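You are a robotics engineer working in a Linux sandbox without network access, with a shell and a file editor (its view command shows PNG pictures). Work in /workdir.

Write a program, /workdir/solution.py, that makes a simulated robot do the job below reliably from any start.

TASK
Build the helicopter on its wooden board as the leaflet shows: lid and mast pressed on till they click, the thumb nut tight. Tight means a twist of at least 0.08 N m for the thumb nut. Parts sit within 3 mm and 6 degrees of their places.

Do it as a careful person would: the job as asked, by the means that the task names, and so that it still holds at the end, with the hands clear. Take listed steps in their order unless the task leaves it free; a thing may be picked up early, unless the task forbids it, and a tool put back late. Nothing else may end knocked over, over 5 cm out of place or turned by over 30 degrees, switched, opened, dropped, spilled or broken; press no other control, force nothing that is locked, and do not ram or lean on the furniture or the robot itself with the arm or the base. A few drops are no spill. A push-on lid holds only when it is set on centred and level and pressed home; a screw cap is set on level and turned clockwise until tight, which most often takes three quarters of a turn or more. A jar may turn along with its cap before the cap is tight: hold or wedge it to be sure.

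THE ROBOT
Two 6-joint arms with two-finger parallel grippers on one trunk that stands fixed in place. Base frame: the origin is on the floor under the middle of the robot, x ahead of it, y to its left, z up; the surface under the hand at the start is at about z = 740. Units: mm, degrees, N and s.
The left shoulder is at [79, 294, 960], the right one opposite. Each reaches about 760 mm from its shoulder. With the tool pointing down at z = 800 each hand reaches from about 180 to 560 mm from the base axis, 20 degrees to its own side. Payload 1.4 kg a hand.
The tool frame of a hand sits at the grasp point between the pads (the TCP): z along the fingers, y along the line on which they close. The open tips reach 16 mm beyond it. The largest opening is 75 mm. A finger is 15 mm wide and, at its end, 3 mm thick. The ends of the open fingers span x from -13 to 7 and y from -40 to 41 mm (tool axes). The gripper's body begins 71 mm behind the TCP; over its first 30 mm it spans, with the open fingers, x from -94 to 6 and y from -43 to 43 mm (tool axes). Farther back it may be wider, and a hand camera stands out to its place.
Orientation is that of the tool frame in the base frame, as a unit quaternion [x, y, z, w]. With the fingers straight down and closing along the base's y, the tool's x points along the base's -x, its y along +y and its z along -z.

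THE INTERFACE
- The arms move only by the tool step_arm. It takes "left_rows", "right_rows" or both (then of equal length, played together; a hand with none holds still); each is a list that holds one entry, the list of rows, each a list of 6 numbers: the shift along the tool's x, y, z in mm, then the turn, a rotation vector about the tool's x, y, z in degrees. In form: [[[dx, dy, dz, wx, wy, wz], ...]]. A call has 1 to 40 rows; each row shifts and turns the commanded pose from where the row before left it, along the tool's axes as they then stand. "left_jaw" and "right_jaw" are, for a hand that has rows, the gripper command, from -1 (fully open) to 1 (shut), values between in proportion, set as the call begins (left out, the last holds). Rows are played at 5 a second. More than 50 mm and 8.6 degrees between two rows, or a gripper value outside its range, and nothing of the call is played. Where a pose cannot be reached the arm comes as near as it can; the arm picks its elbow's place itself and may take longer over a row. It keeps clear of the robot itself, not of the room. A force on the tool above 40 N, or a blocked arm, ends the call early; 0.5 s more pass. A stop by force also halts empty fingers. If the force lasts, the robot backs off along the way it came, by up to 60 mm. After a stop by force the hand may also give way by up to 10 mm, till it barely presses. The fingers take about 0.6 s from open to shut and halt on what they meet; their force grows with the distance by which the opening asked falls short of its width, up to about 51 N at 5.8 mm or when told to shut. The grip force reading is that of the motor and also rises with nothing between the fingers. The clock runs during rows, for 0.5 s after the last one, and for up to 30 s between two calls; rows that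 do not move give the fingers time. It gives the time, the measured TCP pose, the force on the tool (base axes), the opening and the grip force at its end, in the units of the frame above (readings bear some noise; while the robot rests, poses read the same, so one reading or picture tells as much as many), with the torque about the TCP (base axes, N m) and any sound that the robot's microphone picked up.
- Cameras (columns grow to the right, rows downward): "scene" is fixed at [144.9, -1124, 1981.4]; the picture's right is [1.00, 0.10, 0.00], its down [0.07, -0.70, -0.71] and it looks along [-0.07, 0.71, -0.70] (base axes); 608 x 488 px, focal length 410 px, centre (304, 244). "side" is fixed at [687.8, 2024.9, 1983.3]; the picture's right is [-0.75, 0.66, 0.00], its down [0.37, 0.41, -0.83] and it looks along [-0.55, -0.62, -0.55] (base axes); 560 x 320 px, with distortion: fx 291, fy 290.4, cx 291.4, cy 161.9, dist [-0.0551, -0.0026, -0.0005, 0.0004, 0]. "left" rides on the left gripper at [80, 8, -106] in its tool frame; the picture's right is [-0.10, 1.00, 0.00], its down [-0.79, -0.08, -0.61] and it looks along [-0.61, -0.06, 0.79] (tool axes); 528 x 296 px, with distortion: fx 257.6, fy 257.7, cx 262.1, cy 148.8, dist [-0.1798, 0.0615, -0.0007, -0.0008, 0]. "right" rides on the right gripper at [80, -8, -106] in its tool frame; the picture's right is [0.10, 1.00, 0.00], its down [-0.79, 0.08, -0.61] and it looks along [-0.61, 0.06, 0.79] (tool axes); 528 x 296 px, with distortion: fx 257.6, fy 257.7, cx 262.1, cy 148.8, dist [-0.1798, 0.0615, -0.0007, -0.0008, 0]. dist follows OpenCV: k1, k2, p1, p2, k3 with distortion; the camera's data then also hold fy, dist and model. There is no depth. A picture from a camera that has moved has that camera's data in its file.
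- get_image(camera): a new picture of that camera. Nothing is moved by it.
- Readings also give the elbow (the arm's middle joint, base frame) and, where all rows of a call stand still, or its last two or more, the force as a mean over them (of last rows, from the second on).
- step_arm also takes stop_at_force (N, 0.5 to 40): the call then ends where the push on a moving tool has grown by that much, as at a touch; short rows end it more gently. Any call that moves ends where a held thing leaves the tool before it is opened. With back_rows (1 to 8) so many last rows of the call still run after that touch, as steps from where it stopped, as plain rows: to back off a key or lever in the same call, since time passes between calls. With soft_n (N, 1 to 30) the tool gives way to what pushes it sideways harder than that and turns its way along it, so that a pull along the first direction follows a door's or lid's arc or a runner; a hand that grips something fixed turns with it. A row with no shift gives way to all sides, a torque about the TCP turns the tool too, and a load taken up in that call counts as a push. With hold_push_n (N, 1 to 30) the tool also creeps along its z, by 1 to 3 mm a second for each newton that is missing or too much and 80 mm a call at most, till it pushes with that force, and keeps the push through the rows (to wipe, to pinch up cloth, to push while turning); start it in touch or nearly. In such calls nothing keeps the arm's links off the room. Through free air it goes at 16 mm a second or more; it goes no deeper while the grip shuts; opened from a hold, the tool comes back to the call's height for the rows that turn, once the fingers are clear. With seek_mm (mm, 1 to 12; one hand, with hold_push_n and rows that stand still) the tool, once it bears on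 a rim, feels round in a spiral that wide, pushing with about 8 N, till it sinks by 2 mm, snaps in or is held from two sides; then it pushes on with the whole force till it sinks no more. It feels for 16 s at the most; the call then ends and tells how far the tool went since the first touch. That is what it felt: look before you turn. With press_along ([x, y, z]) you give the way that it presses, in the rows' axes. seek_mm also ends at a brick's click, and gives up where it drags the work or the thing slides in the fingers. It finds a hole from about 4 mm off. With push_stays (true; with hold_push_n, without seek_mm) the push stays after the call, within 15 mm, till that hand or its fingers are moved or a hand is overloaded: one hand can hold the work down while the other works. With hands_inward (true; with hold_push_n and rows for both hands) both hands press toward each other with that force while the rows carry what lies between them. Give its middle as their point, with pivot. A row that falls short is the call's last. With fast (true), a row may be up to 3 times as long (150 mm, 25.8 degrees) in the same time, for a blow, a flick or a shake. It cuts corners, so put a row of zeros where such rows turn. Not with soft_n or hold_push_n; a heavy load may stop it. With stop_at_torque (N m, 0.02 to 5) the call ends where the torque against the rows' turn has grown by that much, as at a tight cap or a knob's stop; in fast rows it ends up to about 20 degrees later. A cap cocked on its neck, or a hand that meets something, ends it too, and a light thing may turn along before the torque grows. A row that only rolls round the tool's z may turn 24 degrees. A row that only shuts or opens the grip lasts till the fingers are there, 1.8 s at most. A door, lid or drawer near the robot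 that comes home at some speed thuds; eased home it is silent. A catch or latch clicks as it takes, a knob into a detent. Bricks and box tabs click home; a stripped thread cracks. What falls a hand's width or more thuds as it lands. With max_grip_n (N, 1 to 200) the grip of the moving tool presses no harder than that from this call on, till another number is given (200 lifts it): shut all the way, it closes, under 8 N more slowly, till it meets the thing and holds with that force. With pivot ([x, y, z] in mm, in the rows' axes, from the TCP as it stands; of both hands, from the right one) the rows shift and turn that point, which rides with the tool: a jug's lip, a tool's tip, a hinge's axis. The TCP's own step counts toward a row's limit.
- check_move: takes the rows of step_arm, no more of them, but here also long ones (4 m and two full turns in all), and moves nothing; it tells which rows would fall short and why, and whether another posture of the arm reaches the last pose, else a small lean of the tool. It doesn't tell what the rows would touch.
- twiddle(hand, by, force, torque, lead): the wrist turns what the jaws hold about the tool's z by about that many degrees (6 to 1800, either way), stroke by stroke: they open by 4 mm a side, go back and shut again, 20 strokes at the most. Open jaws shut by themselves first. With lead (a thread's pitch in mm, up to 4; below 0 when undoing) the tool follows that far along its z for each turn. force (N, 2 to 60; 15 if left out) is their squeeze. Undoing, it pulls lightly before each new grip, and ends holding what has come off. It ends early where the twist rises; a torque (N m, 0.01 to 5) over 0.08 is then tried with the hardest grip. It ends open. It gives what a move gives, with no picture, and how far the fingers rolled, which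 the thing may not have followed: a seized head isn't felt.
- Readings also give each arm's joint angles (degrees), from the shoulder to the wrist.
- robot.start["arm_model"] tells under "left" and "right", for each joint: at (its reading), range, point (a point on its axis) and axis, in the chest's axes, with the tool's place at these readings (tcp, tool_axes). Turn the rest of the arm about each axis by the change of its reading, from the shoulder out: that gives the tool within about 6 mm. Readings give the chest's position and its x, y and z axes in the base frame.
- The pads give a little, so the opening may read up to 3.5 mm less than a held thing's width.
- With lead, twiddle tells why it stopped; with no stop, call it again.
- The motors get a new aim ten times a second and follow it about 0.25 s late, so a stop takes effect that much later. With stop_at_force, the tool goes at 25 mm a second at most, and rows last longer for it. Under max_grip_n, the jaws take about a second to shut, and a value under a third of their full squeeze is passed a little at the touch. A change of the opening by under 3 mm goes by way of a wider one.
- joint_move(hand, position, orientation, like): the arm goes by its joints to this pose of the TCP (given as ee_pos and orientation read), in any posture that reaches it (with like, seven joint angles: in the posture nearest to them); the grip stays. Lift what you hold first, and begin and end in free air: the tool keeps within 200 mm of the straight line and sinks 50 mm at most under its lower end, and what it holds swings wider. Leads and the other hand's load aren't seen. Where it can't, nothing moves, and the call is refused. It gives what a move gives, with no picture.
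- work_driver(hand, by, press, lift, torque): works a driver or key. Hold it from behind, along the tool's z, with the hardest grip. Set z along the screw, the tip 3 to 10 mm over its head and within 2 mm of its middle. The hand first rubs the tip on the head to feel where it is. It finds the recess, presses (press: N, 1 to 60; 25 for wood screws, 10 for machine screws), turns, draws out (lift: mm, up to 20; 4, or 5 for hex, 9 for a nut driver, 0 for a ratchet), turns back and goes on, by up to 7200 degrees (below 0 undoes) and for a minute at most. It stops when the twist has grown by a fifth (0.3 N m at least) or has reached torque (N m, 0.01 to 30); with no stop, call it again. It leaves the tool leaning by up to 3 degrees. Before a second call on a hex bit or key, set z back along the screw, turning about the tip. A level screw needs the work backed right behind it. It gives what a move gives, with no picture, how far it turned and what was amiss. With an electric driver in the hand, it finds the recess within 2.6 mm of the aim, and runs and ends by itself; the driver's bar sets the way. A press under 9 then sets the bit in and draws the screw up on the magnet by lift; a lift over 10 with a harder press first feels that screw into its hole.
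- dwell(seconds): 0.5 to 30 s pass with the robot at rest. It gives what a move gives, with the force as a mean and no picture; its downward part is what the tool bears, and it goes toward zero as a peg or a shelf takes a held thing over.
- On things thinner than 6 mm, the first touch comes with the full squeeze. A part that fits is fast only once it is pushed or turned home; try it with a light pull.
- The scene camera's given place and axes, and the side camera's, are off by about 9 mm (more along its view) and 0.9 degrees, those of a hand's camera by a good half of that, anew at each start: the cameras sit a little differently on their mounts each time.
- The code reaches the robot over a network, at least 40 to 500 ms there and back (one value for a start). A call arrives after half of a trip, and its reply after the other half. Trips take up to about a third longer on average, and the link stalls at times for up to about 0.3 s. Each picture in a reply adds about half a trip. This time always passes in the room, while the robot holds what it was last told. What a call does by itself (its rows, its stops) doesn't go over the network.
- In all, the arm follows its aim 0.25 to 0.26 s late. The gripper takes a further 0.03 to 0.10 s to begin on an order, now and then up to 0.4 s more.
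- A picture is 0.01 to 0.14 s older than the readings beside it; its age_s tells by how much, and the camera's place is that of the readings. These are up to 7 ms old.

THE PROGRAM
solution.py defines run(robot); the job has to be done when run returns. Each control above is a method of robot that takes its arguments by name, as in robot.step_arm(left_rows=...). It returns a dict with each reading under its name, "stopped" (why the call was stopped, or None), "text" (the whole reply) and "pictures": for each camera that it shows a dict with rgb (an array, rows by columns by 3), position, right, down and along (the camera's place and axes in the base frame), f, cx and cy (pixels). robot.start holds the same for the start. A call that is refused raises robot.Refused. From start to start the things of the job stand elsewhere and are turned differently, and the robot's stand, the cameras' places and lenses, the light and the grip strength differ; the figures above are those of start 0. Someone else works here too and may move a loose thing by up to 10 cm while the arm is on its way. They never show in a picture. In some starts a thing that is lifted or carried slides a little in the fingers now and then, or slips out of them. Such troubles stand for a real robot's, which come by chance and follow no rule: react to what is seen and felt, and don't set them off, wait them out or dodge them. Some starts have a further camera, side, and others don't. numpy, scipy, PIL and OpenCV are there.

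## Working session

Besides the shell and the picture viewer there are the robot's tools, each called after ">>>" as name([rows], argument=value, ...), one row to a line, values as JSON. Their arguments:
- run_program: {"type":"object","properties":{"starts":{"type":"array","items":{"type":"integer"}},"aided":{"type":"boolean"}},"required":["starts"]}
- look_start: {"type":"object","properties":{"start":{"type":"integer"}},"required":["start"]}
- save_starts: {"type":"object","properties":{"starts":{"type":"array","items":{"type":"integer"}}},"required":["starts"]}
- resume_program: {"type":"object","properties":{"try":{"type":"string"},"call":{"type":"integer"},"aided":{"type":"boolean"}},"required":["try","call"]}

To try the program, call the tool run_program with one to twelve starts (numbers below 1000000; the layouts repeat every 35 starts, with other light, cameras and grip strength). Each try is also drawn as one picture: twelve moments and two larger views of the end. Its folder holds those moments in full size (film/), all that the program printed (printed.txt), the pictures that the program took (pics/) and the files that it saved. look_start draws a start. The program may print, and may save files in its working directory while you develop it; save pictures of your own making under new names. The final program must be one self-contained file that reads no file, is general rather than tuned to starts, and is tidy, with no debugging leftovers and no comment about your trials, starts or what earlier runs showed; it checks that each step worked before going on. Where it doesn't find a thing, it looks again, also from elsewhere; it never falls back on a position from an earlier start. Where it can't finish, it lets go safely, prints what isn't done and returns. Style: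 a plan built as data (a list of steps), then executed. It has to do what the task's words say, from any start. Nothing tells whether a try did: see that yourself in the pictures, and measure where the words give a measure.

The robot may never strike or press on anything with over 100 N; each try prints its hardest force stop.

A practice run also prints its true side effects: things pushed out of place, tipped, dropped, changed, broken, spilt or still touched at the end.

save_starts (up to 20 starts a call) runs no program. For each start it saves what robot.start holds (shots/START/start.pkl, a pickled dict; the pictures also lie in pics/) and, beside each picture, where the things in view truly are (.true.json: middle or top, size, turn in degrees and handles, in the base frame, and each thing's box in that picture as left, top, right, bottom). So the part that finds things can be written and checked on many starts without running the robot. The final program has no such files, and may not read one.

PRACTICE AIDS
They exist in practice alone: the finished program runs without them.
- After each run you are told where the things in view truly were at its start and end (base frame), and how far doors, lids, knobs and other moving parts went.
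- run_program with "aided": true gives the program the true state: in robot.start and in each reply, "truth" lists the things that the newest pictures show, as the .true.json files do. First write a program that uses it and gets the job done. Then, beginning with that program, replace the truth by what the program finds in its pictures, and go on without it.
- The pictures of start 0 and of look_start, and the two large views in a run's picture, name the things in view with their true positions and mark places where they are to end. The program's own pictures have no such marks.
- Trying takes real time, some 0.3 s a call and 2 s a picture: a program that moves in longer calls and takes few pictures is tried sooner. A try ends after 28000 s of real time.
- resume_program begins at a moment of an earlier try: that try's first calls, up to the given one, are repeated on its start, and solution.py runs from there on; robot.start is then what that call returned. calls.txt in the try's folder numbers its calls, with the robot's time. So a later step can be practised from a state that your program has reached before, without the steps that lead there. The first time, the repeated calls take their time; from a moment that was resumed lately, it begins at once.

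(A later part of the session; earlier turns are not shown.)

```bash
cd /workdir; export OMP_NUM_THREADS=1 OPENBLAS_NUM_THREADS=1; python tools/log.py 012_start29 113 131 cmn | cut -c1-120; python tools/log.py 012_start29 184 250 cfmn | cut -c1-170
```

```text
113 r 29 p 380.0 28.7 894.8 lag -1.4 -0.4 0.6 0.2d F -1 -2 -0 w 75.0 
115 l 4 p 516.0 16.4 887.1 lag -0.8 1.0 0.7 0.4d F -8 3 -1 w 31.6 
116 l 3 p 515.7 16.9 881.1 lag -1.4 1.5 -0.3 0.6d F 2 -1 0 w 31.6 
119 l 2 p 516.8 17.5 877.0 lag -1.4 1.2 -2.6 0.8d F 3 -2 0 w 31.6 
122 l 2 p 517.3 17.9 876.0 lag -1.6 0.7 -2.8 0.8d F 5 -3 -0 w 31.6 
      miss 0.3 0.1 41.8 -0.0 -0.2 0.1
123 l 2 p 518.2 18.2 876.5 lag -0.9 1.0 -0.1 0.3d F -1 0 -0 w 31.6 
      miss 0.4 -0.9 42.3 0.1 0.4 0.2
124 l 2 p 517.7 17.8 872.3 lag -1.2 0.9 -1.3 0.3d F -0 0 -2 w 31.6 
      miss 0.0 -0.3 38.2 0.1 0.5 0.1
125 l 2 p 517.3 17.7 869.9 lag -1.7 0.9 -0.6 0.3d F 4 -2 1 w 31.6 
      miss -0.0 0.1 35.8 0.1 0.5 0.1
126 l 4 p 517.1 17.6 859.9 lag -1.9 0.8 -0.6 0.3d F 3 -2 -1 w 31.6 
      miss -0.0 0.3 25.8 0.1 0.5 0.1
127 l 4 p 517.1 17.0 853.1 lag -1.9 0.3 0.6 0.2d F 1 -0 1 w 31.6 
      miss -0.5 0.2 19.0 -0.1 0.5 0.1
127 ## The cell was held up 19.0 mm above its place.
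128 l 9 p 518.4 15.5 896.0 lag -0.8 -0.9 1.5 0.4d F -4 2 -2 w 31.6 
129 l 4 p 517.4 16.1 889.5 lag -2.0 -0.7 1.5 0.3d F 2 -1 -1 w 31.6 
130 l 3 p 518.1 16.7 884.0 lag -1.8 -0.4 1.9 0.3d F -0 0 0 w 31.6 
184   l lid3 True m0.52 n334 s0 step 0.2 -0.0 0.1 0.0 -0.1 -0.0 sig 0.4 0.2 0.3 0.3 0.6 0.3
185   r lid3 True m0.55 n183 s1 step -0.3 0.0 -0.0 0.1 0.1 -0.0 sig 0.3 0.3 0.3 0.3 0.3 0.3
186 l 3 p 514.4 26.1 854.4 lag -2.7 -0.9 -2.7 0.4d F 6 -3 -1 w 45.2 
      miss 0.0 1.9 13.8 0.2 0.0 -0.1
187 l 3 p 518.3 25.0 867.0 lag -0.1 -2.2 1.0 0.4d F -5 2 -1 w 45.2 
188 l 4 p 517.4 26.4 861.9 lag -1.2 -0.9 -0.2 0.3d F 2 -2 1 w 45.2 
189 l 3 p 517.4 26.5 859.3 lag -1.1 -0.9 0.5 0.3d F 2 -1 1 w 45.2 
      miss 0.2 -0.7 18.6 -0.0 0.1 0.2
190 l 2 p 515.5 27.0 853.2 lag -2.7 -0.5 -1.6 0.4d F 2 -0 -1 w 45.2 
      miss 0.7 1.3 12.5 0.2 -0.1 0.0
191 l 2 p 515.6 26.7 850.1 lag -2.7 -0.8 -1.7 0.4d F 3 -2 -0 w 45.2 
      miss 0.4 1.2 9.4 0.1 -0.2 -0.1
192 l 2 p 515.9 26.4 848.8 lag -2.5 -1.2 -0.1 0.3d F 3 -2 -0 w 45.2 
      miss 0.1 0.9 8.1 0.0 -0.1 -0.0
193 l 4 p 517.6 27.1 841.9 lag -0.8 -0.5 3.0 0.3d F 5 -2 7 w 45.2 
      miss 0.7 -0.8 1.1 -0.4 0.0 0.1
194 l 2 p 517.6 27.5 841.8 lag 1.5 -2.6 4.8 1.1d F -4 2 4 w 45.2 
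      miss 1.1 -0.7 1.0 -0.3 0.0 0.0
195 l 2 p 517.3 27.6 840.6 lag 3.6 -4.9 7.6 1.9d F -5 2 7 w 45.2 
      miss 1.2 -0.4 -0.2 -0.1 -0.1 0.0
196 l 2 p 517.1 28.6 839.3 lag 5.7 -6.3 10.2 2.6d F -4 2 10 w 45.2 
      miss 2.3 -0.1 -1.5 0.1 -0.3 0.1
197 l 2 p 516.8 28.4 838.3 lag 7.6 -8.8 12.9 3.3d F -3 1 13 w 45.2 
      miss 2.1 0.3 -2.5 0.2 -0.5 0.0
198 l 2 p 516.6 28.8 837.7 lag 9.5 -10.7 16.0 4.2d F -1 0 17 w 45.2 
      miss 2.5 0.5 -3.1 0.2 -0.5 0.0
199 l 2 p 516.0 29.4 836.7 lag 11.3 -12.6 18.6 4.7d F -2 -0 19 w 45.2 
      miss 3.2 1.2 -4.1 0.6 -0.7 0.0
200 l 2 p 515.5 29.9 835.5 lag 12.4 -14.1 20.9 5.3d F -1 -0 22 w 45.2 
      miss 3.7 1.8 -5.3 0.8 -0.7 0.0
201 l 2 p 514.5 30.6 833.7 lag 13.3 -15.7 22.6 5.9d F -2 -0 24 w 45.2 
      miss 4.4 2.9 -7.1 1.1 -0.8 0.2
202 l 2 p 517.1 26.2 841.8 lag -1.5 -1.5 0.9 0.3d F 5 -2 2 w 45.2 
202 ## The lid has not clicked.
203 l 4 p 518.1 26.7 841.6 lag -0.5 -1.0 0.7 0.2d F -3 2 0 w 53.4 
204 l 9 p 518.0 46.7 879.5 lag -1.4 -0.9 -2.5 0.4d F -0 0 -2 w 53.4 
205   l lid3 True m0.51 n366 s1 step 0.6 0.1 0.7 0.1 -0.1 -0.2 sig 0.7 0.7 3.0 1.5 1.5 3.0
206   r lid3 True m0.57 n342 s1 step -0.1 0.1 0.3 0.3 0.0 0.0 sig 0.5 0.4 0.5 0.6 0.6 0.5
      miss 0.5 0.2 0.8 0.3 -0.1 -0.2
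206 ## 3 lid ok t=276 pics=68 cpu=26
206 ## plan leg left cost 3.5 drop 0 tilt 45 pad [32.  0. 82.] relay None cpu 0
207 l 24 p 525.9 264.8 859.1 lag -1.1 -0.6 -1.2 0.8d F 1 -0 -2 w 19.4 
208   l leg16 True m0.66 n238 s1 step 0.2 -0.1 0.1 0.0 -0.0 -0.0 sig 0.4 0.3 0.3 0.1 0.1 0.2
209 l 5 p 545.1 274.4 842.1 lag -0.9 0.1 -0.2 0.3d F -3 -0 1 w 19.4 
210   l holder1 False m0.29 n265 s0 step 0.2 -0.1 0.1 0.1 -0.0 0.0 sig 0.6 0.3 0.5 0.1 0.1 0.1
210   l leg16 True m0.68 n216 s0 step -0.0 -0.1 0.2 -0.0 -0.0 -0.0 sig 0.5 0.4 0.4 0.2 0.1 0.2
211 l 3 p 552.3 277.8 833.6 lag -1.2 -0.8 0.5 0.3d F 0 -1 0 w 19.4 
212 l 2 p 556.3 280.6 827.8 lag -1.2 -0.1 -0.5 0.5d F -4 1 1 w 19.4 
213 l 2 p 558.0 279.9 829.1 lag 0.4 -0.4 0.4 0.3d F -3 0 -0 w 19.4 
214 l 2 p 557.2 279.1 828.1 lag 0.5 -1.2 -0.2 0.2d F 0 -1 1 w 19.4 
215 l 4 p 557.3 278.9 828.1 lag 0.6 -1.4 -0.2 0.2d F -2 -1 2 w 5.4 
216 l 9 p 549.4 277.9 851.6 lag -7.6 -2.3 -11.1 2.5d F 0 -0 -5 w 5.4 
217   l holder1 False m0.10 n273 s1 step 0.6 0.0 -0.1 0.0 -0.0 -0.1 sig 0.7 0.4 0.7 0.2 0.1 0.2
217   l leg15 False m0.19 n242 s1 step 0.2 0.2 -0.7 0.2 0.0 0.1 sig 0.7 0.4 0.6 0.2 0.1 0.2
217   l leg14 False m0.18 n248 s0 step 0.2 -0.0 0.0 0.0 -0.0 -0.0 sig 0.7 0.5 0.7 0.2 0.1 0.3
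217   l leg13 False m0.17 n258 s2 step 0.2 -0.3 1.0 -0.1 -0.1 -0.1 sig 0.8 0.5 0.8 0.2 0.1 0.3
217   l leg16 True m0.83 n81 s6 step -1.0 1.8 0.3 1.7 0.6 1.2 sig 2.2 1.5 1.2 1.0 1.4 0.9
217 ## plan leg left cost -2.5 drop 0 tilt 42 pad [32. -0. 81.] relay None cpu 0
218 l 33 p 600.4 51.3 928.9 lag 43.6 -16.9 41.3 15.2d F 7 -2 14 w 6.1 
219   l board0 False m0.22 n190 s20 step -5.4 2.9 -0.8 0.3 1.1 0.3 sig 1.7 1.8 1.1 0.2 0.3 0.3
219   l red rotor5 False m0.23 n166 s12 step -2.6 7.4 3.2 0.7 -0.0 0.4 sig 2.3 2.3 2.2 0.3 0.2 0.3
219   l blue rotor6 False m0.15 n134 s8 step 3.0 0.1 6.3 0.2 -0.6 -0.1 sig 1.9 2.6 2.3 0.3 0.2 0.3
219   l fuselage2 False m0.03 n81 s1 step 1.6 0.3 -0.8 0.2 -0.2 0.1 sig 1.7 1.6 1.1 0.3 0.3 0.3
219   l mast4 False m0.10 n144 s1 step 0.8 1.0 0.4 0.1 -0.1 0.1 sig 1.3 2.2 1.7 0.3 0.3 0.7
219   l lid3 False m0.10 n366 s1 step -0.5 0.4 0.7 0.1 -0.0 0.1 sig 1.6 1.4 1.1 0.5 0.4 0.4
219   l spacer10 False m0.22 n67 s3 step 2.8 0.7 2.2 0.1 -0.4 -0.1 sig 1.8 1.4 1.3 0.3 0.3 0.3
219   l leg16 False m0.21 n91 s2 step 0.2 0.4 -0.1 0.1 0.2 -0.0 sig 2.2 1.3 1.3 0.8 1.4 0.8
219   l leg16 True m0.73 n93 s3 step -7.7 0.6 2.6 1.0 4.5 0.7 sig 10.5 4.6 5.0 3.6 7.1 3.3
220 r 29 p 543.1 -43.9 959.6 lag 1.0 0.2 1.4 0.4d F -3 0 -1 w 75.0 
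221   r lid3 True m0.48 n346 s1 step -0.1 0.2 -0.3 0.0 -0.0 0.0 sig 0.3 0.3 0.4 0.4 0.3 0.4
221   r leg16 False m0.29 n211 s21 step 13.1 1.2 -0.7 2.2 -9.3 2.2 sig 3.6 3.2 1.4 1.5 2.2 1.9
222 l 19 p 579.2 75.6 888.1 lag 52.7 -7.1 28.9 15.4d F 7 6 14 w 4.8 
223 l 9 p 577.0 74.5 885.1 lag 65.8 -4.8 34.0 19.1d F 9 6 20 w 4.8 
224   l board0 False m0.20 n246 s2 step -0.4 1.2 0.4 -0.0 0.2 0.2 sig 1.6 1.7 1.1 0.2 0.3 0.3
224   l red rotor5 False m0.12 n168 s6 step 3.9 -0.6 5.5 0.3 -0.5 -0.2 sig 2.2 2.2 2.3 0.3 0.3 0.3
224   l fuselage2 False m0.04 n61 s0 step -0.2 -0.2 0.2 -0.0 0.0 -0.0 sig 1.6 1.4 1.1 0.3 0.3 0.3
224   l lid3 False m0.15 n265 s6 step -2.3 2.3 1.6 0.2 0.2 -0.1 sig 1.5 1.3 1.1 0.4 0.4 0.4
224   l spacer10 False m0.20 n69 s10 step 4.2 1.4 3.3 0.2 -0.7 -0.1 sig 1.6 1.4 1.2 0.3 0.3 0.3
224   l leg16 False m0.20 n83 s0 step 1.2 0.3 0.0 0.1 -0.6 0.1 sig 3.1 3.0 0.8 1.5 2.3 1.9
225   r fuselage2 False m0.23 n61 s0 step 0.1 0.1 -0.0 -0.0 0.0 0.0 sig 0.2 0.2 0.3 0.1 0.1 0.1
225   r lid3 False m0.14 n372 s0 step 0.0 0.1 -0.0 0.1 -0.0 0.0 sig 0.3 0.3 0.3 0.3 0.3 0.3
225   r leg16 False m0.14 n207 s1 step 0.2 -0.1 1.2 -0.7 1.5 -0.4 sig 3.6 3.2 1.4 1.5 2.3 1.9
225   l leg16 True m0.86 n82 s12 step 5.2 -6.1 -6.2 -4.0 -2.8 -2.5 sig 10.8 5.0 5.0 3.6 7.3 4.0
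225   r leg16 False m0.19 n217 s2 step 6.8 1.4 -1.3 1.5 -4.2 0.5 sig 6.5 4.3 3.5 2.3 4.8 2.9
226 l 10 p 576.3 72.6 884.3 lag 82.6 -1.9 30.2 24.7d F 11 12 21 w 4.9 
227   l board0 False m0.21 n222 s3 step -1.7 -0.6 0.8 -0.2 0.4 0.2 sig 1.6 1.7 1.1 0.2 0.3 0.3
227   l red rotor5 False m0.18 n172 s12 step -1.9 6.4 4.3 0.6 -0.2 0.3 sig 2.2 2.2 2.3 0.3 0.3 0.3
227   l blue rotor6 False m0.12 n143 s2 step 0.5 2.2 2.8 0.1 -0.3 0.1 sig 1.8 2.5 2.3 0.3 0.3 0.3
227   l fuselage2 False m0.03 n83 s0 step 0.7 -0.0 -0.4 0.0 -0.1 0.1 sig 1.6 1.4 1.1 0.3 0.3 0.3
227   l lid3 False m0.13 n291 s0 step -0.7 -0.0 0.2 -0.1 -0.1 0.0 sig 1.6 1.3 1.1 0.4 0.4 0.4
227   l spacer10 False m0.30 n70 s35 step 6.3 -3.5 3.4 -0.4 -1.1 -0.1 sig 1.6 1.5 1.2 0.3 0.3 0.3
227   l leg16 True m0.32 n81 s6 step -1.9 -1.1 -1.0 -0.1 1.0 -0.1 sig 6.3 4.1 3.4 2.3 4.8 2.9
228   r fuselage2 False m0.22 n56 s0 step 0.0 -0.0 0.0 -0.0 0.0 0.0 sig 0.2 0.2 0.3 0.1 0.1 0.1
228   r lid3 False m0.15 n371 s0 step 0.0 0.0 0.0 0.0 0.0 0.0 sig 0.3 0.2 0.3 0.3 0.3 0.3
228   r leg16 False m0.18 n220 s3 step -4.1 -3.6 0.1 -2.5 3.8 0.9 sig 6.0 4.3 3.4 2.3 4.5 2.9
228   l leg16 True m0.89 n83 s1 step 7.2 0.4 -1.6 0.1 -4.3 0.4 sig 12.4 6.4 5.9 4.3 8.3 4.1
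228   r leg16 False m0.19 n207 s3 step 8.4 2.1 -0.3 1.2 -4.0 1.2 sig 5.6 5.0 2.4 2.7 4.8 3.2
229 l 12 p 576.1 75.1 878.8 lag 98.0 4.1 23.0 29.3d F 9 13 20 w 4.9 
      miss 19.7 -11.7 18.3 -4.0 -7.1 -1.3
230 l 5 p 593.7 73.6 889.5 lag 129.4 6.7 22.9 38.8d F -1 0 2 w 4.8 stopped in row 5 (left hand): the arm was blocked (hand on something outside); the commanded pose is no
230 ## Trouble: the left arm was stopped: stopped in row 5 (left hand): the arm was blocked (hand on something outside); the commanded pose is now the measured one.
230 ## plan leg left cost -2.9 drop 0 tilt 42 pad [32.  2. 88.] relay None cpu 0
231 l 11 p 557.4 76.5 891.4 lag 2.2 5.7 0.2 1.1d F 6 3 4 w 4.9 
232   l red rotor5 False m0.28 n170 s9 step 1.8 -3.4 -2.0 0.0 0.2 -0.5 sig 0.7 1.2 1.0 0.1 0.2 0.2
232   l leg16 False m0.13 n80 s1 step 1.7 0.5 -0.5 0.6 -1.4 0.6 sig 5.4 4.9 2.2 2.7 4.8 3.2
232   l leg16 True m0.70 n99 s13 step 28.1 16.3 -5.1 10.0 -14.9 4.9 sig 12.4 7.1 5.4 4.6 8.5 4.3
233 r 26 p 456.1 37.7 920.5 lag 0.1 -0.1 -1.6 0.7d F 2 2 -1 w 75.0 
234   r lid3 True m0.56 n365 s1 step -0.1 0.0 0.2 -0.0 0.0 0.1 sig 0.2 0.4 0.4 0.3 0.3 0.3
234   r leg16 False m0.27 n234 s12 step 10.4 -0.4 0.6 -0.4 -4.5 3.7 sig 3.6 5.4 0.8 2.8 3.4 3.2
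235 l 16 p 539.9 67.7 883.5 lag -7.9 3.6 0.3 1.5d F -3 2 3 w 4.9 
236 l 5 p 541.1 67.4 878.2 lag -15.2 2.2 0.3 4.2d F -4 1 2 w 4.9 
237   l red rotor5 False m0.05 n40 s0 step -0.2 0.4 0.2 0.0 -0.0 0.0 sig 1.3 1.6 1.1 0.1 0.2 0.2
237   l blue rotor6 False m0.08 n132 s1 step 0.5 -1.5 -0.6 0.0 0.1 -0.1 sig 0.9 1.9 1.2 0.2 0.2 0.2
237   l fuselage2 False m0.06 n86 s0 step -0.3 0.4 -0.2 0.0 -0.0 -0.1 sig 0.8 0.8 0.5 0.2 0.2 0.2
237   l lid3 False m0.13 n270 s1 step -0.2 0.1 -0.2 0.0 0.1 0.0 sig 0.7 0.5 0.4 0.3 0.3 0.3
237   l leg16 False m0.09 n101 s2 step 0.4 -5.0 0.1 -2.8 1.3 3.1 sig 3.7 5.4 0.8 2.8 3.4 3.3
238   r leg16 False m0.15 n242 s1 step 1.6 2.1 0.1 0.5 0.5 -1.2 sig 3.7 5.4 0.9 2.8 3.4 3.3
238   l leg16 False m0.10 n150 s6 step 27.4 8.0 -5.5 6.4 -16.5 7.8 sig 11.8 7.5 4.4 4.7 7.7 4.5
238   r leg16 False m0.11 n245 s5 step -21.0 -2.4 5.5 -3.6 11.9 -9.3 sig 11.8 7.6 4.4 4.7 7.7 4.5
239 l 5 p 542.6 68.4 872.4 lag -21.8 0.7 -3.0 6.5d F -3 0 -0 w 4.9 
240   l red rotor5 False m0.05 n76 s1 step 0.3 -0.5 -0.8 -0.0 0.1 -0.0 sig 1.1 1.3 1.0 0.1 0.1 0.2
240   l blue rotor6 False m0.05 n138 s0 step 0.2 -0.2 0.4 0.0 -0.1 -0.0 sig 0.8 1.5 1.1 0.1 0.1 0.2
240   l fuselage2 False m0.07 n85 s1 step -0.3 0.6 -0.2 -0.0 -0.0 -0.1 sig 0.8 0.7 0.4 0.1 0.2 0.2
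240   l lid3 False m0.10 n235 s1 step -0.6 0.4 -0.4 0.1 0.0 -0.1 sig 0.8 0.7 0.4 0.3 0.3 0.3
240   l leg16 False m0.12 n157 s12 step 37.3 12.9 -8.1 10.4 -23.7 10.5 sig 11.8 7.6 4.4 4.7 7.8 4.5
241   r leg16 False m0.19 n233 s12 step -21.9 -1.9 15.0 -4.9 14.9 -5.3 sig 11.9 7.6 4.5 4.7 7.8 4.5
241   l leg16 False m0.17 n126 s5 step 21.1 3.1 -3.9 5.3 -14.3 12.0 sig 16.3 9.2 6.2 6.0 10.4 5.5
241   r leg16 False m0.20 n246 s11 step 24.7 19.5 1.2 12.0 -12.9 8.2 sig 16.4 9.2 6.2 6.0 10.4 5.5
242 l 6 p 547.1 68.1 871.5 lag -23.8 0.7 -3.9 7.3d F -2 1 -1 w 4.9 
      miss -5.3 4.3 15.2 1.4 1.8 0.2
243 l 3 p 555.5 67.6 880.3 lag -19.3 -0.2 -3.2 6.0d F 5 1 -0 w 4.9 
244 l 3 p 555.1 68.6 875.0 lag -19.6 0.8 -4.4 5.9d F -2 0 0 w 4.9 
245 l 3 p 554.8 68.3 873.7 lag -19.4 0.4 -2.6 5.5d F 6 2 3 w 4.9 
      miss 0.9 -1.4 16.4 -0.8 -0.4 -0.0
246 l 2 p 554.1 69.1 878.6 lag -19.3 0.8 -3.5 5.6d F -4 -1 -2 w 4.9 
247 l 3 p 553.3 68.7 874.6 lag -20.0 0.4 -3.4 5.6d F 5 -0 1 w 4.9 
248 l 2 p 553.4 68.4 873.6 lag -19.9 0.0 -1.5 5.7d F -5 1 1 w 4.9 
      miss -0.0 -0.2 16.8 -0.3 0.1 -0.2
249 l 2 p 553.5 68.6 872.9 lag -19.8 -0.2 1.8 5.7d F 1 1 5 w 4.9 
      miss 0.2 -0.2 16.1 -0.2 0.2 -0.0
249 ## The leg was held up 16.1 mm above its place.
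250 l 4 p 554.5 69.1 885.8 lag -18.8 0.4 -3.3 5.9d F -3 0 -1 w 4.9 
```

```bash
cd /workdir; ls; ls src tools runs; wc -l src/*.py tools/*.py
```

```text
old
pics
runs
shots
solution.py
src
start0
tmp
tools
runs:
002_start1
004_start0
005_start0
006_start29
006_start3
006_start5
006_start9
007_start5
007_start9
008_start29
008_start9
009_start29
010_start29
011_start29
012_start29
012_start3

src:
a_geom.py
b_shape.py
c_vision.py
d_parts.py
e_kin.py
f_world.py
g_arm.py
h_bench.py
i_route.py
j_find.py
k_skills.py
l_main.py

tools:
base.py
build.py
dev.py
fake.py
hook.py
lay.py
log.py
mklay.py
mont.py
  102 src/a_geom.py
  143 src/b_shape.py
  181 src/c_vision.py
  156 src/d_parts.py
   87 src/e_kin.py
  159 src/f_world.py
  129 src/g_arm.py
  166 src/h_bench.py
  175 src/i_route.py
   28 src/j_find.py
  215 src/k_skills.py
   46 src/l_main.py
   50 tools/base.py
   11 tools/build.py
   27 tools/dev.py
   66 tools/fake.py
   91 tools/hook.py
   17 tools/lay.py
   39 tools/log.py
   28 tools/mklay.py
   17 tools/mont.py
 1933 total
```

```bash
cd /workdir; cat src/a_geom.py src/b_shape.py src/c_vision.py
```

```text
import collections
import copy
import functools
import itertools

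import cv2
import numpy as np
from scipy.sparse.csgraph import dijkstra
from scipy.spatial import ConvexHull
from scipy.spatial.transform import Rotation

# ---------------------------------------------------------------- geometry

DOWN = np.diag([-1.0, 1.0, -1.0])
X, Y, UP = np.eye(3)
TABLE = 740.0


def turn(vec):
    """Rotation matrix of a rotation vector in degrees."""
    return cv2.Rodrigues(np.radians(np.asarray(vec, float)))[0]


def turn_of(R):
    """Rotation vector in degrees of a rotation matrix."""
    return np.degrees(Rotation.from_matrix(R[:3, :3]).as_rotvec())


def pose(p=(0, 0, 0), R=None):
    T = np.eye(4)
    T[:3, 3] = p
    if R is not None:
        T[:3, :3] = R
    return T


def flat(x, y, z, yaw=0.0):
    return pose((x, y, z), turn((0, 0, yaw)))


def inv(T):
    return pose(-T[:3, :3].T @ T[:3, 3], T[:3, :3].T)


def apply(T, P):
    return np.asarray(P, float) @ T[:3, :3].T + T[:3, 3]


def step_of(d):
    """Pose of a shift and a turn, six numbers in mm and degrees."""
    return pose(d[:3], turn(d[3:]))


def gap(A, B):
    """The six numbers that lead from pose A to pose B, in A's axes."""
    D = inv(A) @ B
    return np.r_[D[:3, 3], turn_of(D)]


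def carry(T):
    """Turns a small step of a frame into that of the frame which rides on it at T."""
    back = T[:3, :3].T
    return np.block([[back, back @ np.radians(np.cross(np.eye(3), T[:3, 3])).T], [np.zeros((3, 3)), back]])


def shifted(T, d):
    return pose(T[:3, 3] + d, T[:3, :3])


def raised(T, height):
    return shifted(T, height * UP)


def backed(T, distance):
    return shifted(T, -distance * T[:3, 2])


def blend(A, B, s):
    return pose(A[:3, 3] + s * (B[:3, 3] - A[:3, 3]), A[:3, :3] @ turn(s * gap(A, B)[3:]))


def yaw_of(T):
    return np.degrees(np.arctan2(T[1, 0] - T[0, 1], T[0, 0] + T[1, 1]))


def tilt_of(T):
    return np.degrees(np.arccos(np.clip(T[2, 2], -1, 1)))


def wrap(angle, period=360.0):
    return (angle + period / 2) % period - period / 2


def unit(v):
    v = np.asarray(v, float)
    return v / np.maximum(np.linalg.norm(v, axis=-1, keepdims=True), 1e-12)


def norm(v):
    return float(np.linalg.norm(v))


# ---------------------------------------------------------------- shapes


def rect(w, d, z, x=0.0, y=0.0):
    return np.array([(x + a * w / 2, y + b * d / 2, z) for a, b in ((1, 1), (-1, 1), (-1, -1), (1, -1))])


def ring(r, z, x=0.0, y=0.0, n=24):
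    a = np.arange(n) * 2 * np.pi / n
    r = r * (1 + 3.3 / n ** 2)
    return np.c_[x + r * np.cos(a), y + r * np.sin(a), np.full(n, float(z))]


def box(w, d, z0, z1, x=0.0, y=0.0):
    return np.vstack([rect(w, d, z0, x, y), rect(w, d, z1, x, y)])


def drum(r, z0, z1, x=0.0, y=0.0, n=24):
    return np.vstack([ring(r, z0, x, y, n), ring(r, z1, x, y, n)])


def rod(r, a, b, n=16):
    a, b = np.array(a, float), np.array(b, float)
    z = unit(b - a)
    x = unit(np.cross((0.0, 1.0, 0.0), z))
    return apply(pose(a, np.c_[x, np.cross(z, x), z]), drum(r, 0, norm(b - a), n=n))


def ball(r, middle):
    return middle + 1.06 * r * unit([d for d in itertools.product((-1, 0, 1), repeat=3) if any(d)])


def sliced(line, spacing):
    """Evenly spread points along the line between two points."""
    a, b = line
    count = max(1, round(norm(b - a) / spacing))
    return a + np.outer((np.arange(count) + 0.5) / count, b - a)


class Solid:
    """A convex piece: its planes, and its edges with the two faces that meet there."""

    def __init__(self, points):
        points = np.array(points, float)
        hull = ConvexHull(points)
        self.points = points[hull.vertices]
        self.planes = hull.equations[np.unique(hull.equations.round(4) + 0.0, axis=0, return_index=True)[1]]
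        self.low, self.high = points.min(0), points.max(0)
        self.middle = (self.low + self.high) / 2
        self.radius = np.linalg.norm(self.points - self.middle, axis=1).max()
        normals, self.edges = hull.equations[:, :3], []
        for i, (corners, others) in enumerate(zip(hull.simplices, hull.neighbors)):
            for k, j in enumerate(others):
                if j > i and normals[i] @ normals[j] < 0.9999:
                    self.edges.append((points[np.delete(corners, k)], normals[i], normals[j]))

    def distance(self, P, reach):
        """About how far the nearest of the points lies from this piece; below zero inside."""
        outside = np.maximum(self.low - P, P - self.high).max(1)
        near = outside < reach
        if not near.any():
            return reach
        return np.maximum((P[near] @ self.planes[:, :3].T + self.planes[:, 3]).max(1), outside[near]).min()

    def hides(self, eye, P, grow):
        """Which of the points lie behind this piece, as seen from the eye."""
        D = P - eye
        near = passes(eye, D, self.middle, self.radius + 2 * max(grow, 0))
        if near.any():
            rate = D[near] @ self.planes[:, :3].T
            rate[np.abs(rate) < 1e-9] = 1e-9
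            t = (grow - self.planes[:, 3] - self.planes[:, :3] @ eye) / rate
            near[near] = np.where(rate < 0, t, 0).max(1, initial=0) < np.where(rate > 0, t, 1).min(1, initial=1)
        return near


def passes(eye, D, middle, radius):
    """Which of the lines of sight pass through a ball."""
    along = np.clip(D @ (middle - eye) / (D * D).sum(1), 0, 1)
    return np.linalg.norm(eye + along[:, None] * D - middle, axis=1) < radius


class Shape:
    """Convex pieces whose edges show in pictures, plain ones whose edges don't, further outlines, and drawn lines."""

    def __init__(self, solids, plain=(), outlines=(), drawn=(), spacing=1.5, skin=3.0):
        self.solids = [Solid(s) for s in solids]
        edges = [(*e, 0) for s in self.solids for e in s.edges]
        self.solids += [Solid(s) for s in plain]
        for thin, lines in enumerate((outlines, drawn)):
            for line, facing in lines:
                pieces = zip(line, np.roll(line, -1, 0)) if len(line) > 2 else [line]
                edges += [(piece, facing, facing, thin) for piece in pieces]
        rows = [np.zeros((0, 14))]
        for (a, b), m, n, thin in edges:
            P = sliced((a, b), spacing)
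            rows.append(np.c_[P, np.tile(np.r_[unit(b - a), m, n, norm(b - a) / len(P), thin], (len(P), 1))])
        rows = np.vstack(rows)
        self.P, self.tangent, self.face_a, self.face_b = (rows[:, k:k + 3] for k in (0, 3, 6, 9))
        self.length, self.thin = rows[:, 12], rows[:, 13] > 0
        bend = (self.face_a * self.face_b).sum(1)
        self.sharp = (bend < 0.85) | (bend > 0.9999)
        self.corners = np.vstack([s.points for s in self.solids])
        P = np.vstack([self.corners] + [sliced(e[0], skin) for s in self.solids for e in s.edges])
        self.skin = P[np.unique(P // skin, axis=0, return_index=True)[1]]
        self.low, self.high = P.min(0), P.max(0)
        self.middle = (self.low + self.high) / 2
        self.radius = np.linalg.norm(P - self.middle, axis=1).max()

    def distance(self, P, reach):
        P = P[np.maximum(self.low - P, P - self.high).max(1) < reach]
        return min(reach, *(s.distance(P, reach) for s in self.solids)) if len(P) else reach

    def hides(self, eye, P, grow):
        out = np.zeros(len(P), bool)
        if passes(eye, P - eye, self.middle, self.radius + 5).any():
            for solid in self.solids:
                out |= solid.hides(eye, P, grow)
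        return out


def balls(bodies):
    """The middles and radii of balls round bodies."""
    middles = np.einsum("nij,nj->ni", np.array([T for _, T in bodies])[:, :3], [(*shape.middle, 1) for shape, _ in bodies])
    return middles, np.array([shape.radius for shape, _ in bodies])


def clearance(bodies, others, reach=20.0):
    """The least distance, up to the reach, between two lists of (shape, pose)."""
    if not (bodies and others):
        return reach
    (m, r), (n, s) = balls(bodies), balls(others)
    for i, j in np.argwhere(np.linalg.norm(m[:, None] - n, axis=2) < r[:, None] + s + reach):
        (a, A), (b, B) = bodies[i], others[j]
        D = inv(B) @ A
        P = apply(D, a.skin)
        if max((P.min(0) - b.high).max(), (b.low - P.max(0)).max()) < reach:
            reach = max(min(b.distance(P, reach), a.distance(apply(inv(D), b.skin), reach)), -1)
            if reach < 0:
                break
    return reach


# ---------------------------------------------------------------- vision


class View:
    """A picture with its camera's lens and pose."""

    def __init__(self, picture, T):
        self.T = T
        self.rgb = np.asarray(picture["rgb"], np.float32)
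        self.size = np.array(self.rgb.shape[1::-1])
        self.f = np.array([picture["f"], picture.get("fy", picture["f"])])
        self.centre = np.array([picture["cx"], picture["cy"]]) - 0.5
        self.dist = np.array(picture.get("dist", np.zeros(5)), float)
        smooth = cv2.GaussianBlur(np.sqrt(self.rgb + 12) * 22, (0, 0), 0.6)
        self.slope = [cv2.Sobel(smooth, cv2.CV_32F, *d, scale=1 / 8) for d in ((1, 0), (0, 1))]
        self.grain = max(0.5, float(np.percentile(np.linalg.norm(self.slope[0], axis=2), 30)))
        self.maps = {}

    def pixels(self, C):
        """Pixels of points in the camera's frame."""
        x, y = np.moveaxis(C[..., :2] / np.maximum(C[..., 2:], 1e-3), -1, 0)
        k1, k2, p1, p2, k3 = self.dist
        r = x * x + y * y
        s = np.minimum(r, 2.2)
        k = 1 + s * (k1 + s * (k2 + s * k3))
        u = x * k + 2 * p1 * x * y + p2 * (s + 2 * x * x)
        v = y * k + 2 * p2 * x * y + p1 * (s + 2 * y * y)
        return np.where((r < 4)[..., None], np.stack([u, v], -1) * self.f + self.centre, -1e4)

    def project(self, P):
        return self.pixels(apply(inv(self.T), P))

    def inside(self, uv, margin=2.0):
        return ((uv > margin) & (uv < self.size - 1 - margin)).all(-1)

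    def rays(self, uv):
        K = np.array([[self.f[0], 0, self.centre[0]], [0, self.f[1], self.centre[1]], [0, 0, 1]])
        stop = (cv2.TERM_CRITERIA_COUNT, 20, 0)
        xy = cv2.undistortPointsIter(np.reshape(uv, (-1, 1, 2)).astype(float), K, self.dist, None, None, stop)[:, 0]
        return unit(np.c_[xy, np.ones(len(xy))]) @ self.T[:3, :3].T

    def on_plane(self, uv, z):
        D = self.rays(uv)
        return self.T[:3, 3] + D * ((z - self.T[2, 3]) / np.minimum(D[:, 2], -1e-3))[:, None]

    def hidden(self, P, screens):
        """Which of the points lie behind any of the screens, each a shape, its pose and a margin round it."""
        out = np.zeros(len(P), bool)
        for shape, T, grow in screens:
            back = inv(T)
            out |= shape.hides(apply(back, self.T[:3, 3]), apply(back, P), grow)
        return out

    def edge_map(self, reach):
        """For eight directions, how clearly an edge runs within that many pixels of each pixel."""
        if reach not in self.maps:
            if reach == 0:
                layers = []
                for a in np.arange(8) * np.pi / 8:
                    across = np.linalg.norm(self.slope[0] * np.cos(a) + self.slope[1] * np.sin(a), axis=2)
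                    along = np.linalg.norm(self.slope[1] * np.cos(a) - self.slope[0] * np.sin(a), axis=2)
                    kernel = cv2.warpAffine(np.pad(np.ones((5, 1), np.float32), ((1, 1), (3, 3))),
                                            cv2.getRotationMatrix2D((3, 3), -np.degrees(a), 1), (7, 7))
                    m = np.maximum(cv2.filter2D(across - along, -1, kernel / kernel.sum()) - 0.5 * self.grain, 0)
                    peak = m / np.maximum(cv2.dilate(m, np.ones((3, 3))), 1e-3)
                    layers.append(m / (m + 3 * self.grain) * peak ** 2)
            else:
                disc = cv2.getStructuringElement(cv2.MORPH_ELLIPSE, (2 * reach + 1,) * 2)
                layers = [cv2.GaussianBlur(cv2.dilate(m, disc), (0, 0), 0.6 * reach) for m in self.edge_map(0)]
            self.maps[reach] = np.array(layers, np.float32)
        return self.maps[reach]


class Edges:
    """The points on a shape's edges that a view shows, and how they move with the shape."""

    def __init__(self, view, shape, T, screens=(), most=400, margin=2.0):
        to_camera = inv(view.T) @ T
        sight = unit(inv(to_camera)[:3, 3] - shape.P)
        a, b = (shape.face_a * sight).sum(1), (shape.face_b * sight).sum(1)
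        index = np.flatnonzero((a * b < 0) | (shape.sharp & (np.maximum(a, b) > 0.05)))
        index = index[view.inside(view.pixels(apply(to_camera, shape.P[index])), margin)]
        C = apply(to_camera, shape.P[index])
        run = (view.pixels(C + 0.1 * shape.tangent[index] @ to_camera[:3, :3].T) - view.pixels(C)) / 0.1
        covered = np.cumsum(np.linalg.norm(run, axis=1) * shape.length[index])
        keep = np.diff(covered // max(1.5, covered.max(initial=0) / most), prepend=-1) > 0
        keep[keep] = ~view.hidden(apply(T, shape.P[index[keep]]), [(shape, T, -0.15), *screens])
        self.view, self.P, self.thin = view, shape.P[index[keep]], shape.thin[index[keep]]
        self.normal = unit(run[keep])[:, ::-1] * (1, -1)
        self.put(T)

    def put(self, T):
        """Works out the pixels for a pose of the shape, and their change with a step in its own axes."""
        to_camera = inv(self.view.T) @ T
        C = apply(to_camera, self.P)
        self.uv = self.view.pixels(C)
        moved = np.stack([self.view.pixels(C + 0.01 * e) - self.uv for e in to_camera[:3, :3].T], -1) / 0.01
        self.slope = np.concatenate([moved, np.radians(np.cross(self.P[:, None], moved))], -1)

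    def scores(self, uv, reach):
        """Mean edge strength at the points, for a stack of places that they may have."""
        layer = np.round(np.arctan2(self.normal[:, 1], self.normal[:, 0]) * 8 / np.pi).astype(int) % 8
        u, v = np.moveaxis(np.clip(uv + 0.5, 0, self.view.size - 1).astype(np.int32), -1, 0)
        return self.view.edge_map(reach)[layer, v, u].mean(-1)

    def measure(self, reach):
        """Finds the three clearest edges across each point; keeps where they lie and how clear they are."""
        s = np.arange(-reach - 1.5, reach + 1.6, 0.5)
        tangent = self.normal[:, ::-1] * (1, -1)
        at = (self.uv[:, None, None] + s[None, :, None, None] * self.normal[:, None, None]
              + np.array([-1.2, 0, 1.2])[None, None, :, None] * tangent[:, None, None]).astype(np.float32)
        at = at.reshape(len(self.P), -1, 2)
        gx, gy = (cv2.remap(g, at, None, cv2.INTER_CUBIC).reshape(len(self.P), len(s), 3, 3).mean(2) for g in self.view.slope)
        nx, ny = self.normal[:, 0, None, None], self.normal[:, 1, None, None]
        across = gx * nx + gy * ny
        groove = np.maximum(across[:, 4:] - across[:, :-4], 0).sum(2) * 0.4
        m = np.where(self.thin[:, None], groove, np.linalg.norm(across[:, 2:-2], axis=2))
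        along, s = np.linalg.norm(gy * nx - gx * ny, axis=2)[:, 2:-2], s[2:-2]
        left, mid, right = m[:, :-2], m[:, 1:-1], m[:, 2:]
        clear = np.maximum(mid - along[:, 1:-1] - 0.7 * self.view.grain, 0) * ((mid > left) & (mid >= right))
        offset = s[1:-1] + 0.25 * (right - left) / np.maximum(2 * mid - left - right, 1e-6)
        best = np.argsort(-clear / (1 + (s[1:-1] / reach) ** 2), axis=1)[:, :3]
        clear = np.take_along_axis(clear, best, 1)
        self.clear = clear / (clear + 3 * self.view.grain)
        self.found = (self.uv * self.normal).sum(1)[:, None] + np.clip(np.take_along_axis(offset, best, 1), -reach, reach)

    def residuals(self, width):
        r = self.found - (self.uv * self.normal).sum(1)[:, None]
        w = self.clear / (1 + (r / width) ** 2) ** 2
        pick = np.arange(len(r)), w.argmax(1)
        return r[pick], w[pick]


def search(view, shape, T, doubt, screens=()):
    """The pose within the doubt (a covariance) at which the shape's edges fit the picture best."""
    edges = Edges(view, shape, T, screens, most=160, margin=-5)
    if len(edges.P) < 6:
        return T
    values, vectors = np.linalg.eigh(doubt)
    root = vectors * np.sqrt(np.maximum(values, 0))
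    J = edges.slope @ root
    across = np.einsum("ni,nij->nj", edges.normal, J)
    pixels = across.T @ across / len(J)
    volume = np.sqrt(np.linalg.det(np.eye(6) + pixels / 1.5))
    if volume < 1.5:
        return T
    rng = np.random.default_rng(0)
    Z = np.vstack([np.zeros(6), 1.3 * rng.normal(size=(int(np.clip(40 * volume, 300, 12000)), 6))])
    for reach, keep in ((3, 60), (2, 30), (1, 12), (1, 4), (0, 1))[2 if volume < 12 else 0:]:
        uv = edges.uv.astype(np.float32) + (Z @ J.reshape(-1, 6).T).astype(np.float32).reshape(len(Z), -1, 2)
        Z = Z[np.argsort(0.004 * (Z * Z).sum(1) - edges.scores(uv, reach))[:keep]]
        if keep > 1:
            scatter = np.linalg.cholesky(np.linalg.inv(4 * np.eye(6) + pixels / (0.55 * reach) ** 2))
            Z = np.vstack([Z, np.repeat(Z, 720 // keep, 0) + rng.normal(size=(720 // keep * keep, 6)) @ scatter.T])
    return T @ step_of(root @ Z[0])


class Fit:
    """Where a picture puts a shape, how well it matches there, and what that tells about the expected pose."""

    def __init__(self, view, shape, expected, doubt, screens=(), start=None):
        self.T = search(view, shape, expected, doubt, screens) if start is None else start
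        self.info, self.pull, self.match, self.seen = np.zeros((6, 6)), np.zeros(6), 0.0, 0
        for reach in (2.5, 2.0, 1.5):
            edges = Edges(view, shape, self.T, screens)
            if len(edges.P) < 6:
                return
            edges.measure(reach)
            for width in np.linspace(0.7 * reach, 0.45 * reach, 3):
                r, w = edges.residuals(width)
                w = 3.0 * w * min(1, 14 / max(w.sum(), 1))
                J = np.einsum("ni,nij->nj", edges.normal, edges.slope)
                self.info = J.T @ (J * w[:, None])
                self.pull = J.T @ (w * r) + self.info @ gap(expected, self.T)
                step = doubt @ np.linalg.solve(np.eye(6) + self.info @ doubt, self.pull)
                self.T = expected @ step_of(step)
                edges.put(self.T)
        self.match, self.seen = edges.residuals(1.0)[1].mean(), len(edges.P)
        self.surprise = step @ np.linalg.solve(doubt + 1e-6 * np.eye(6), step)
```

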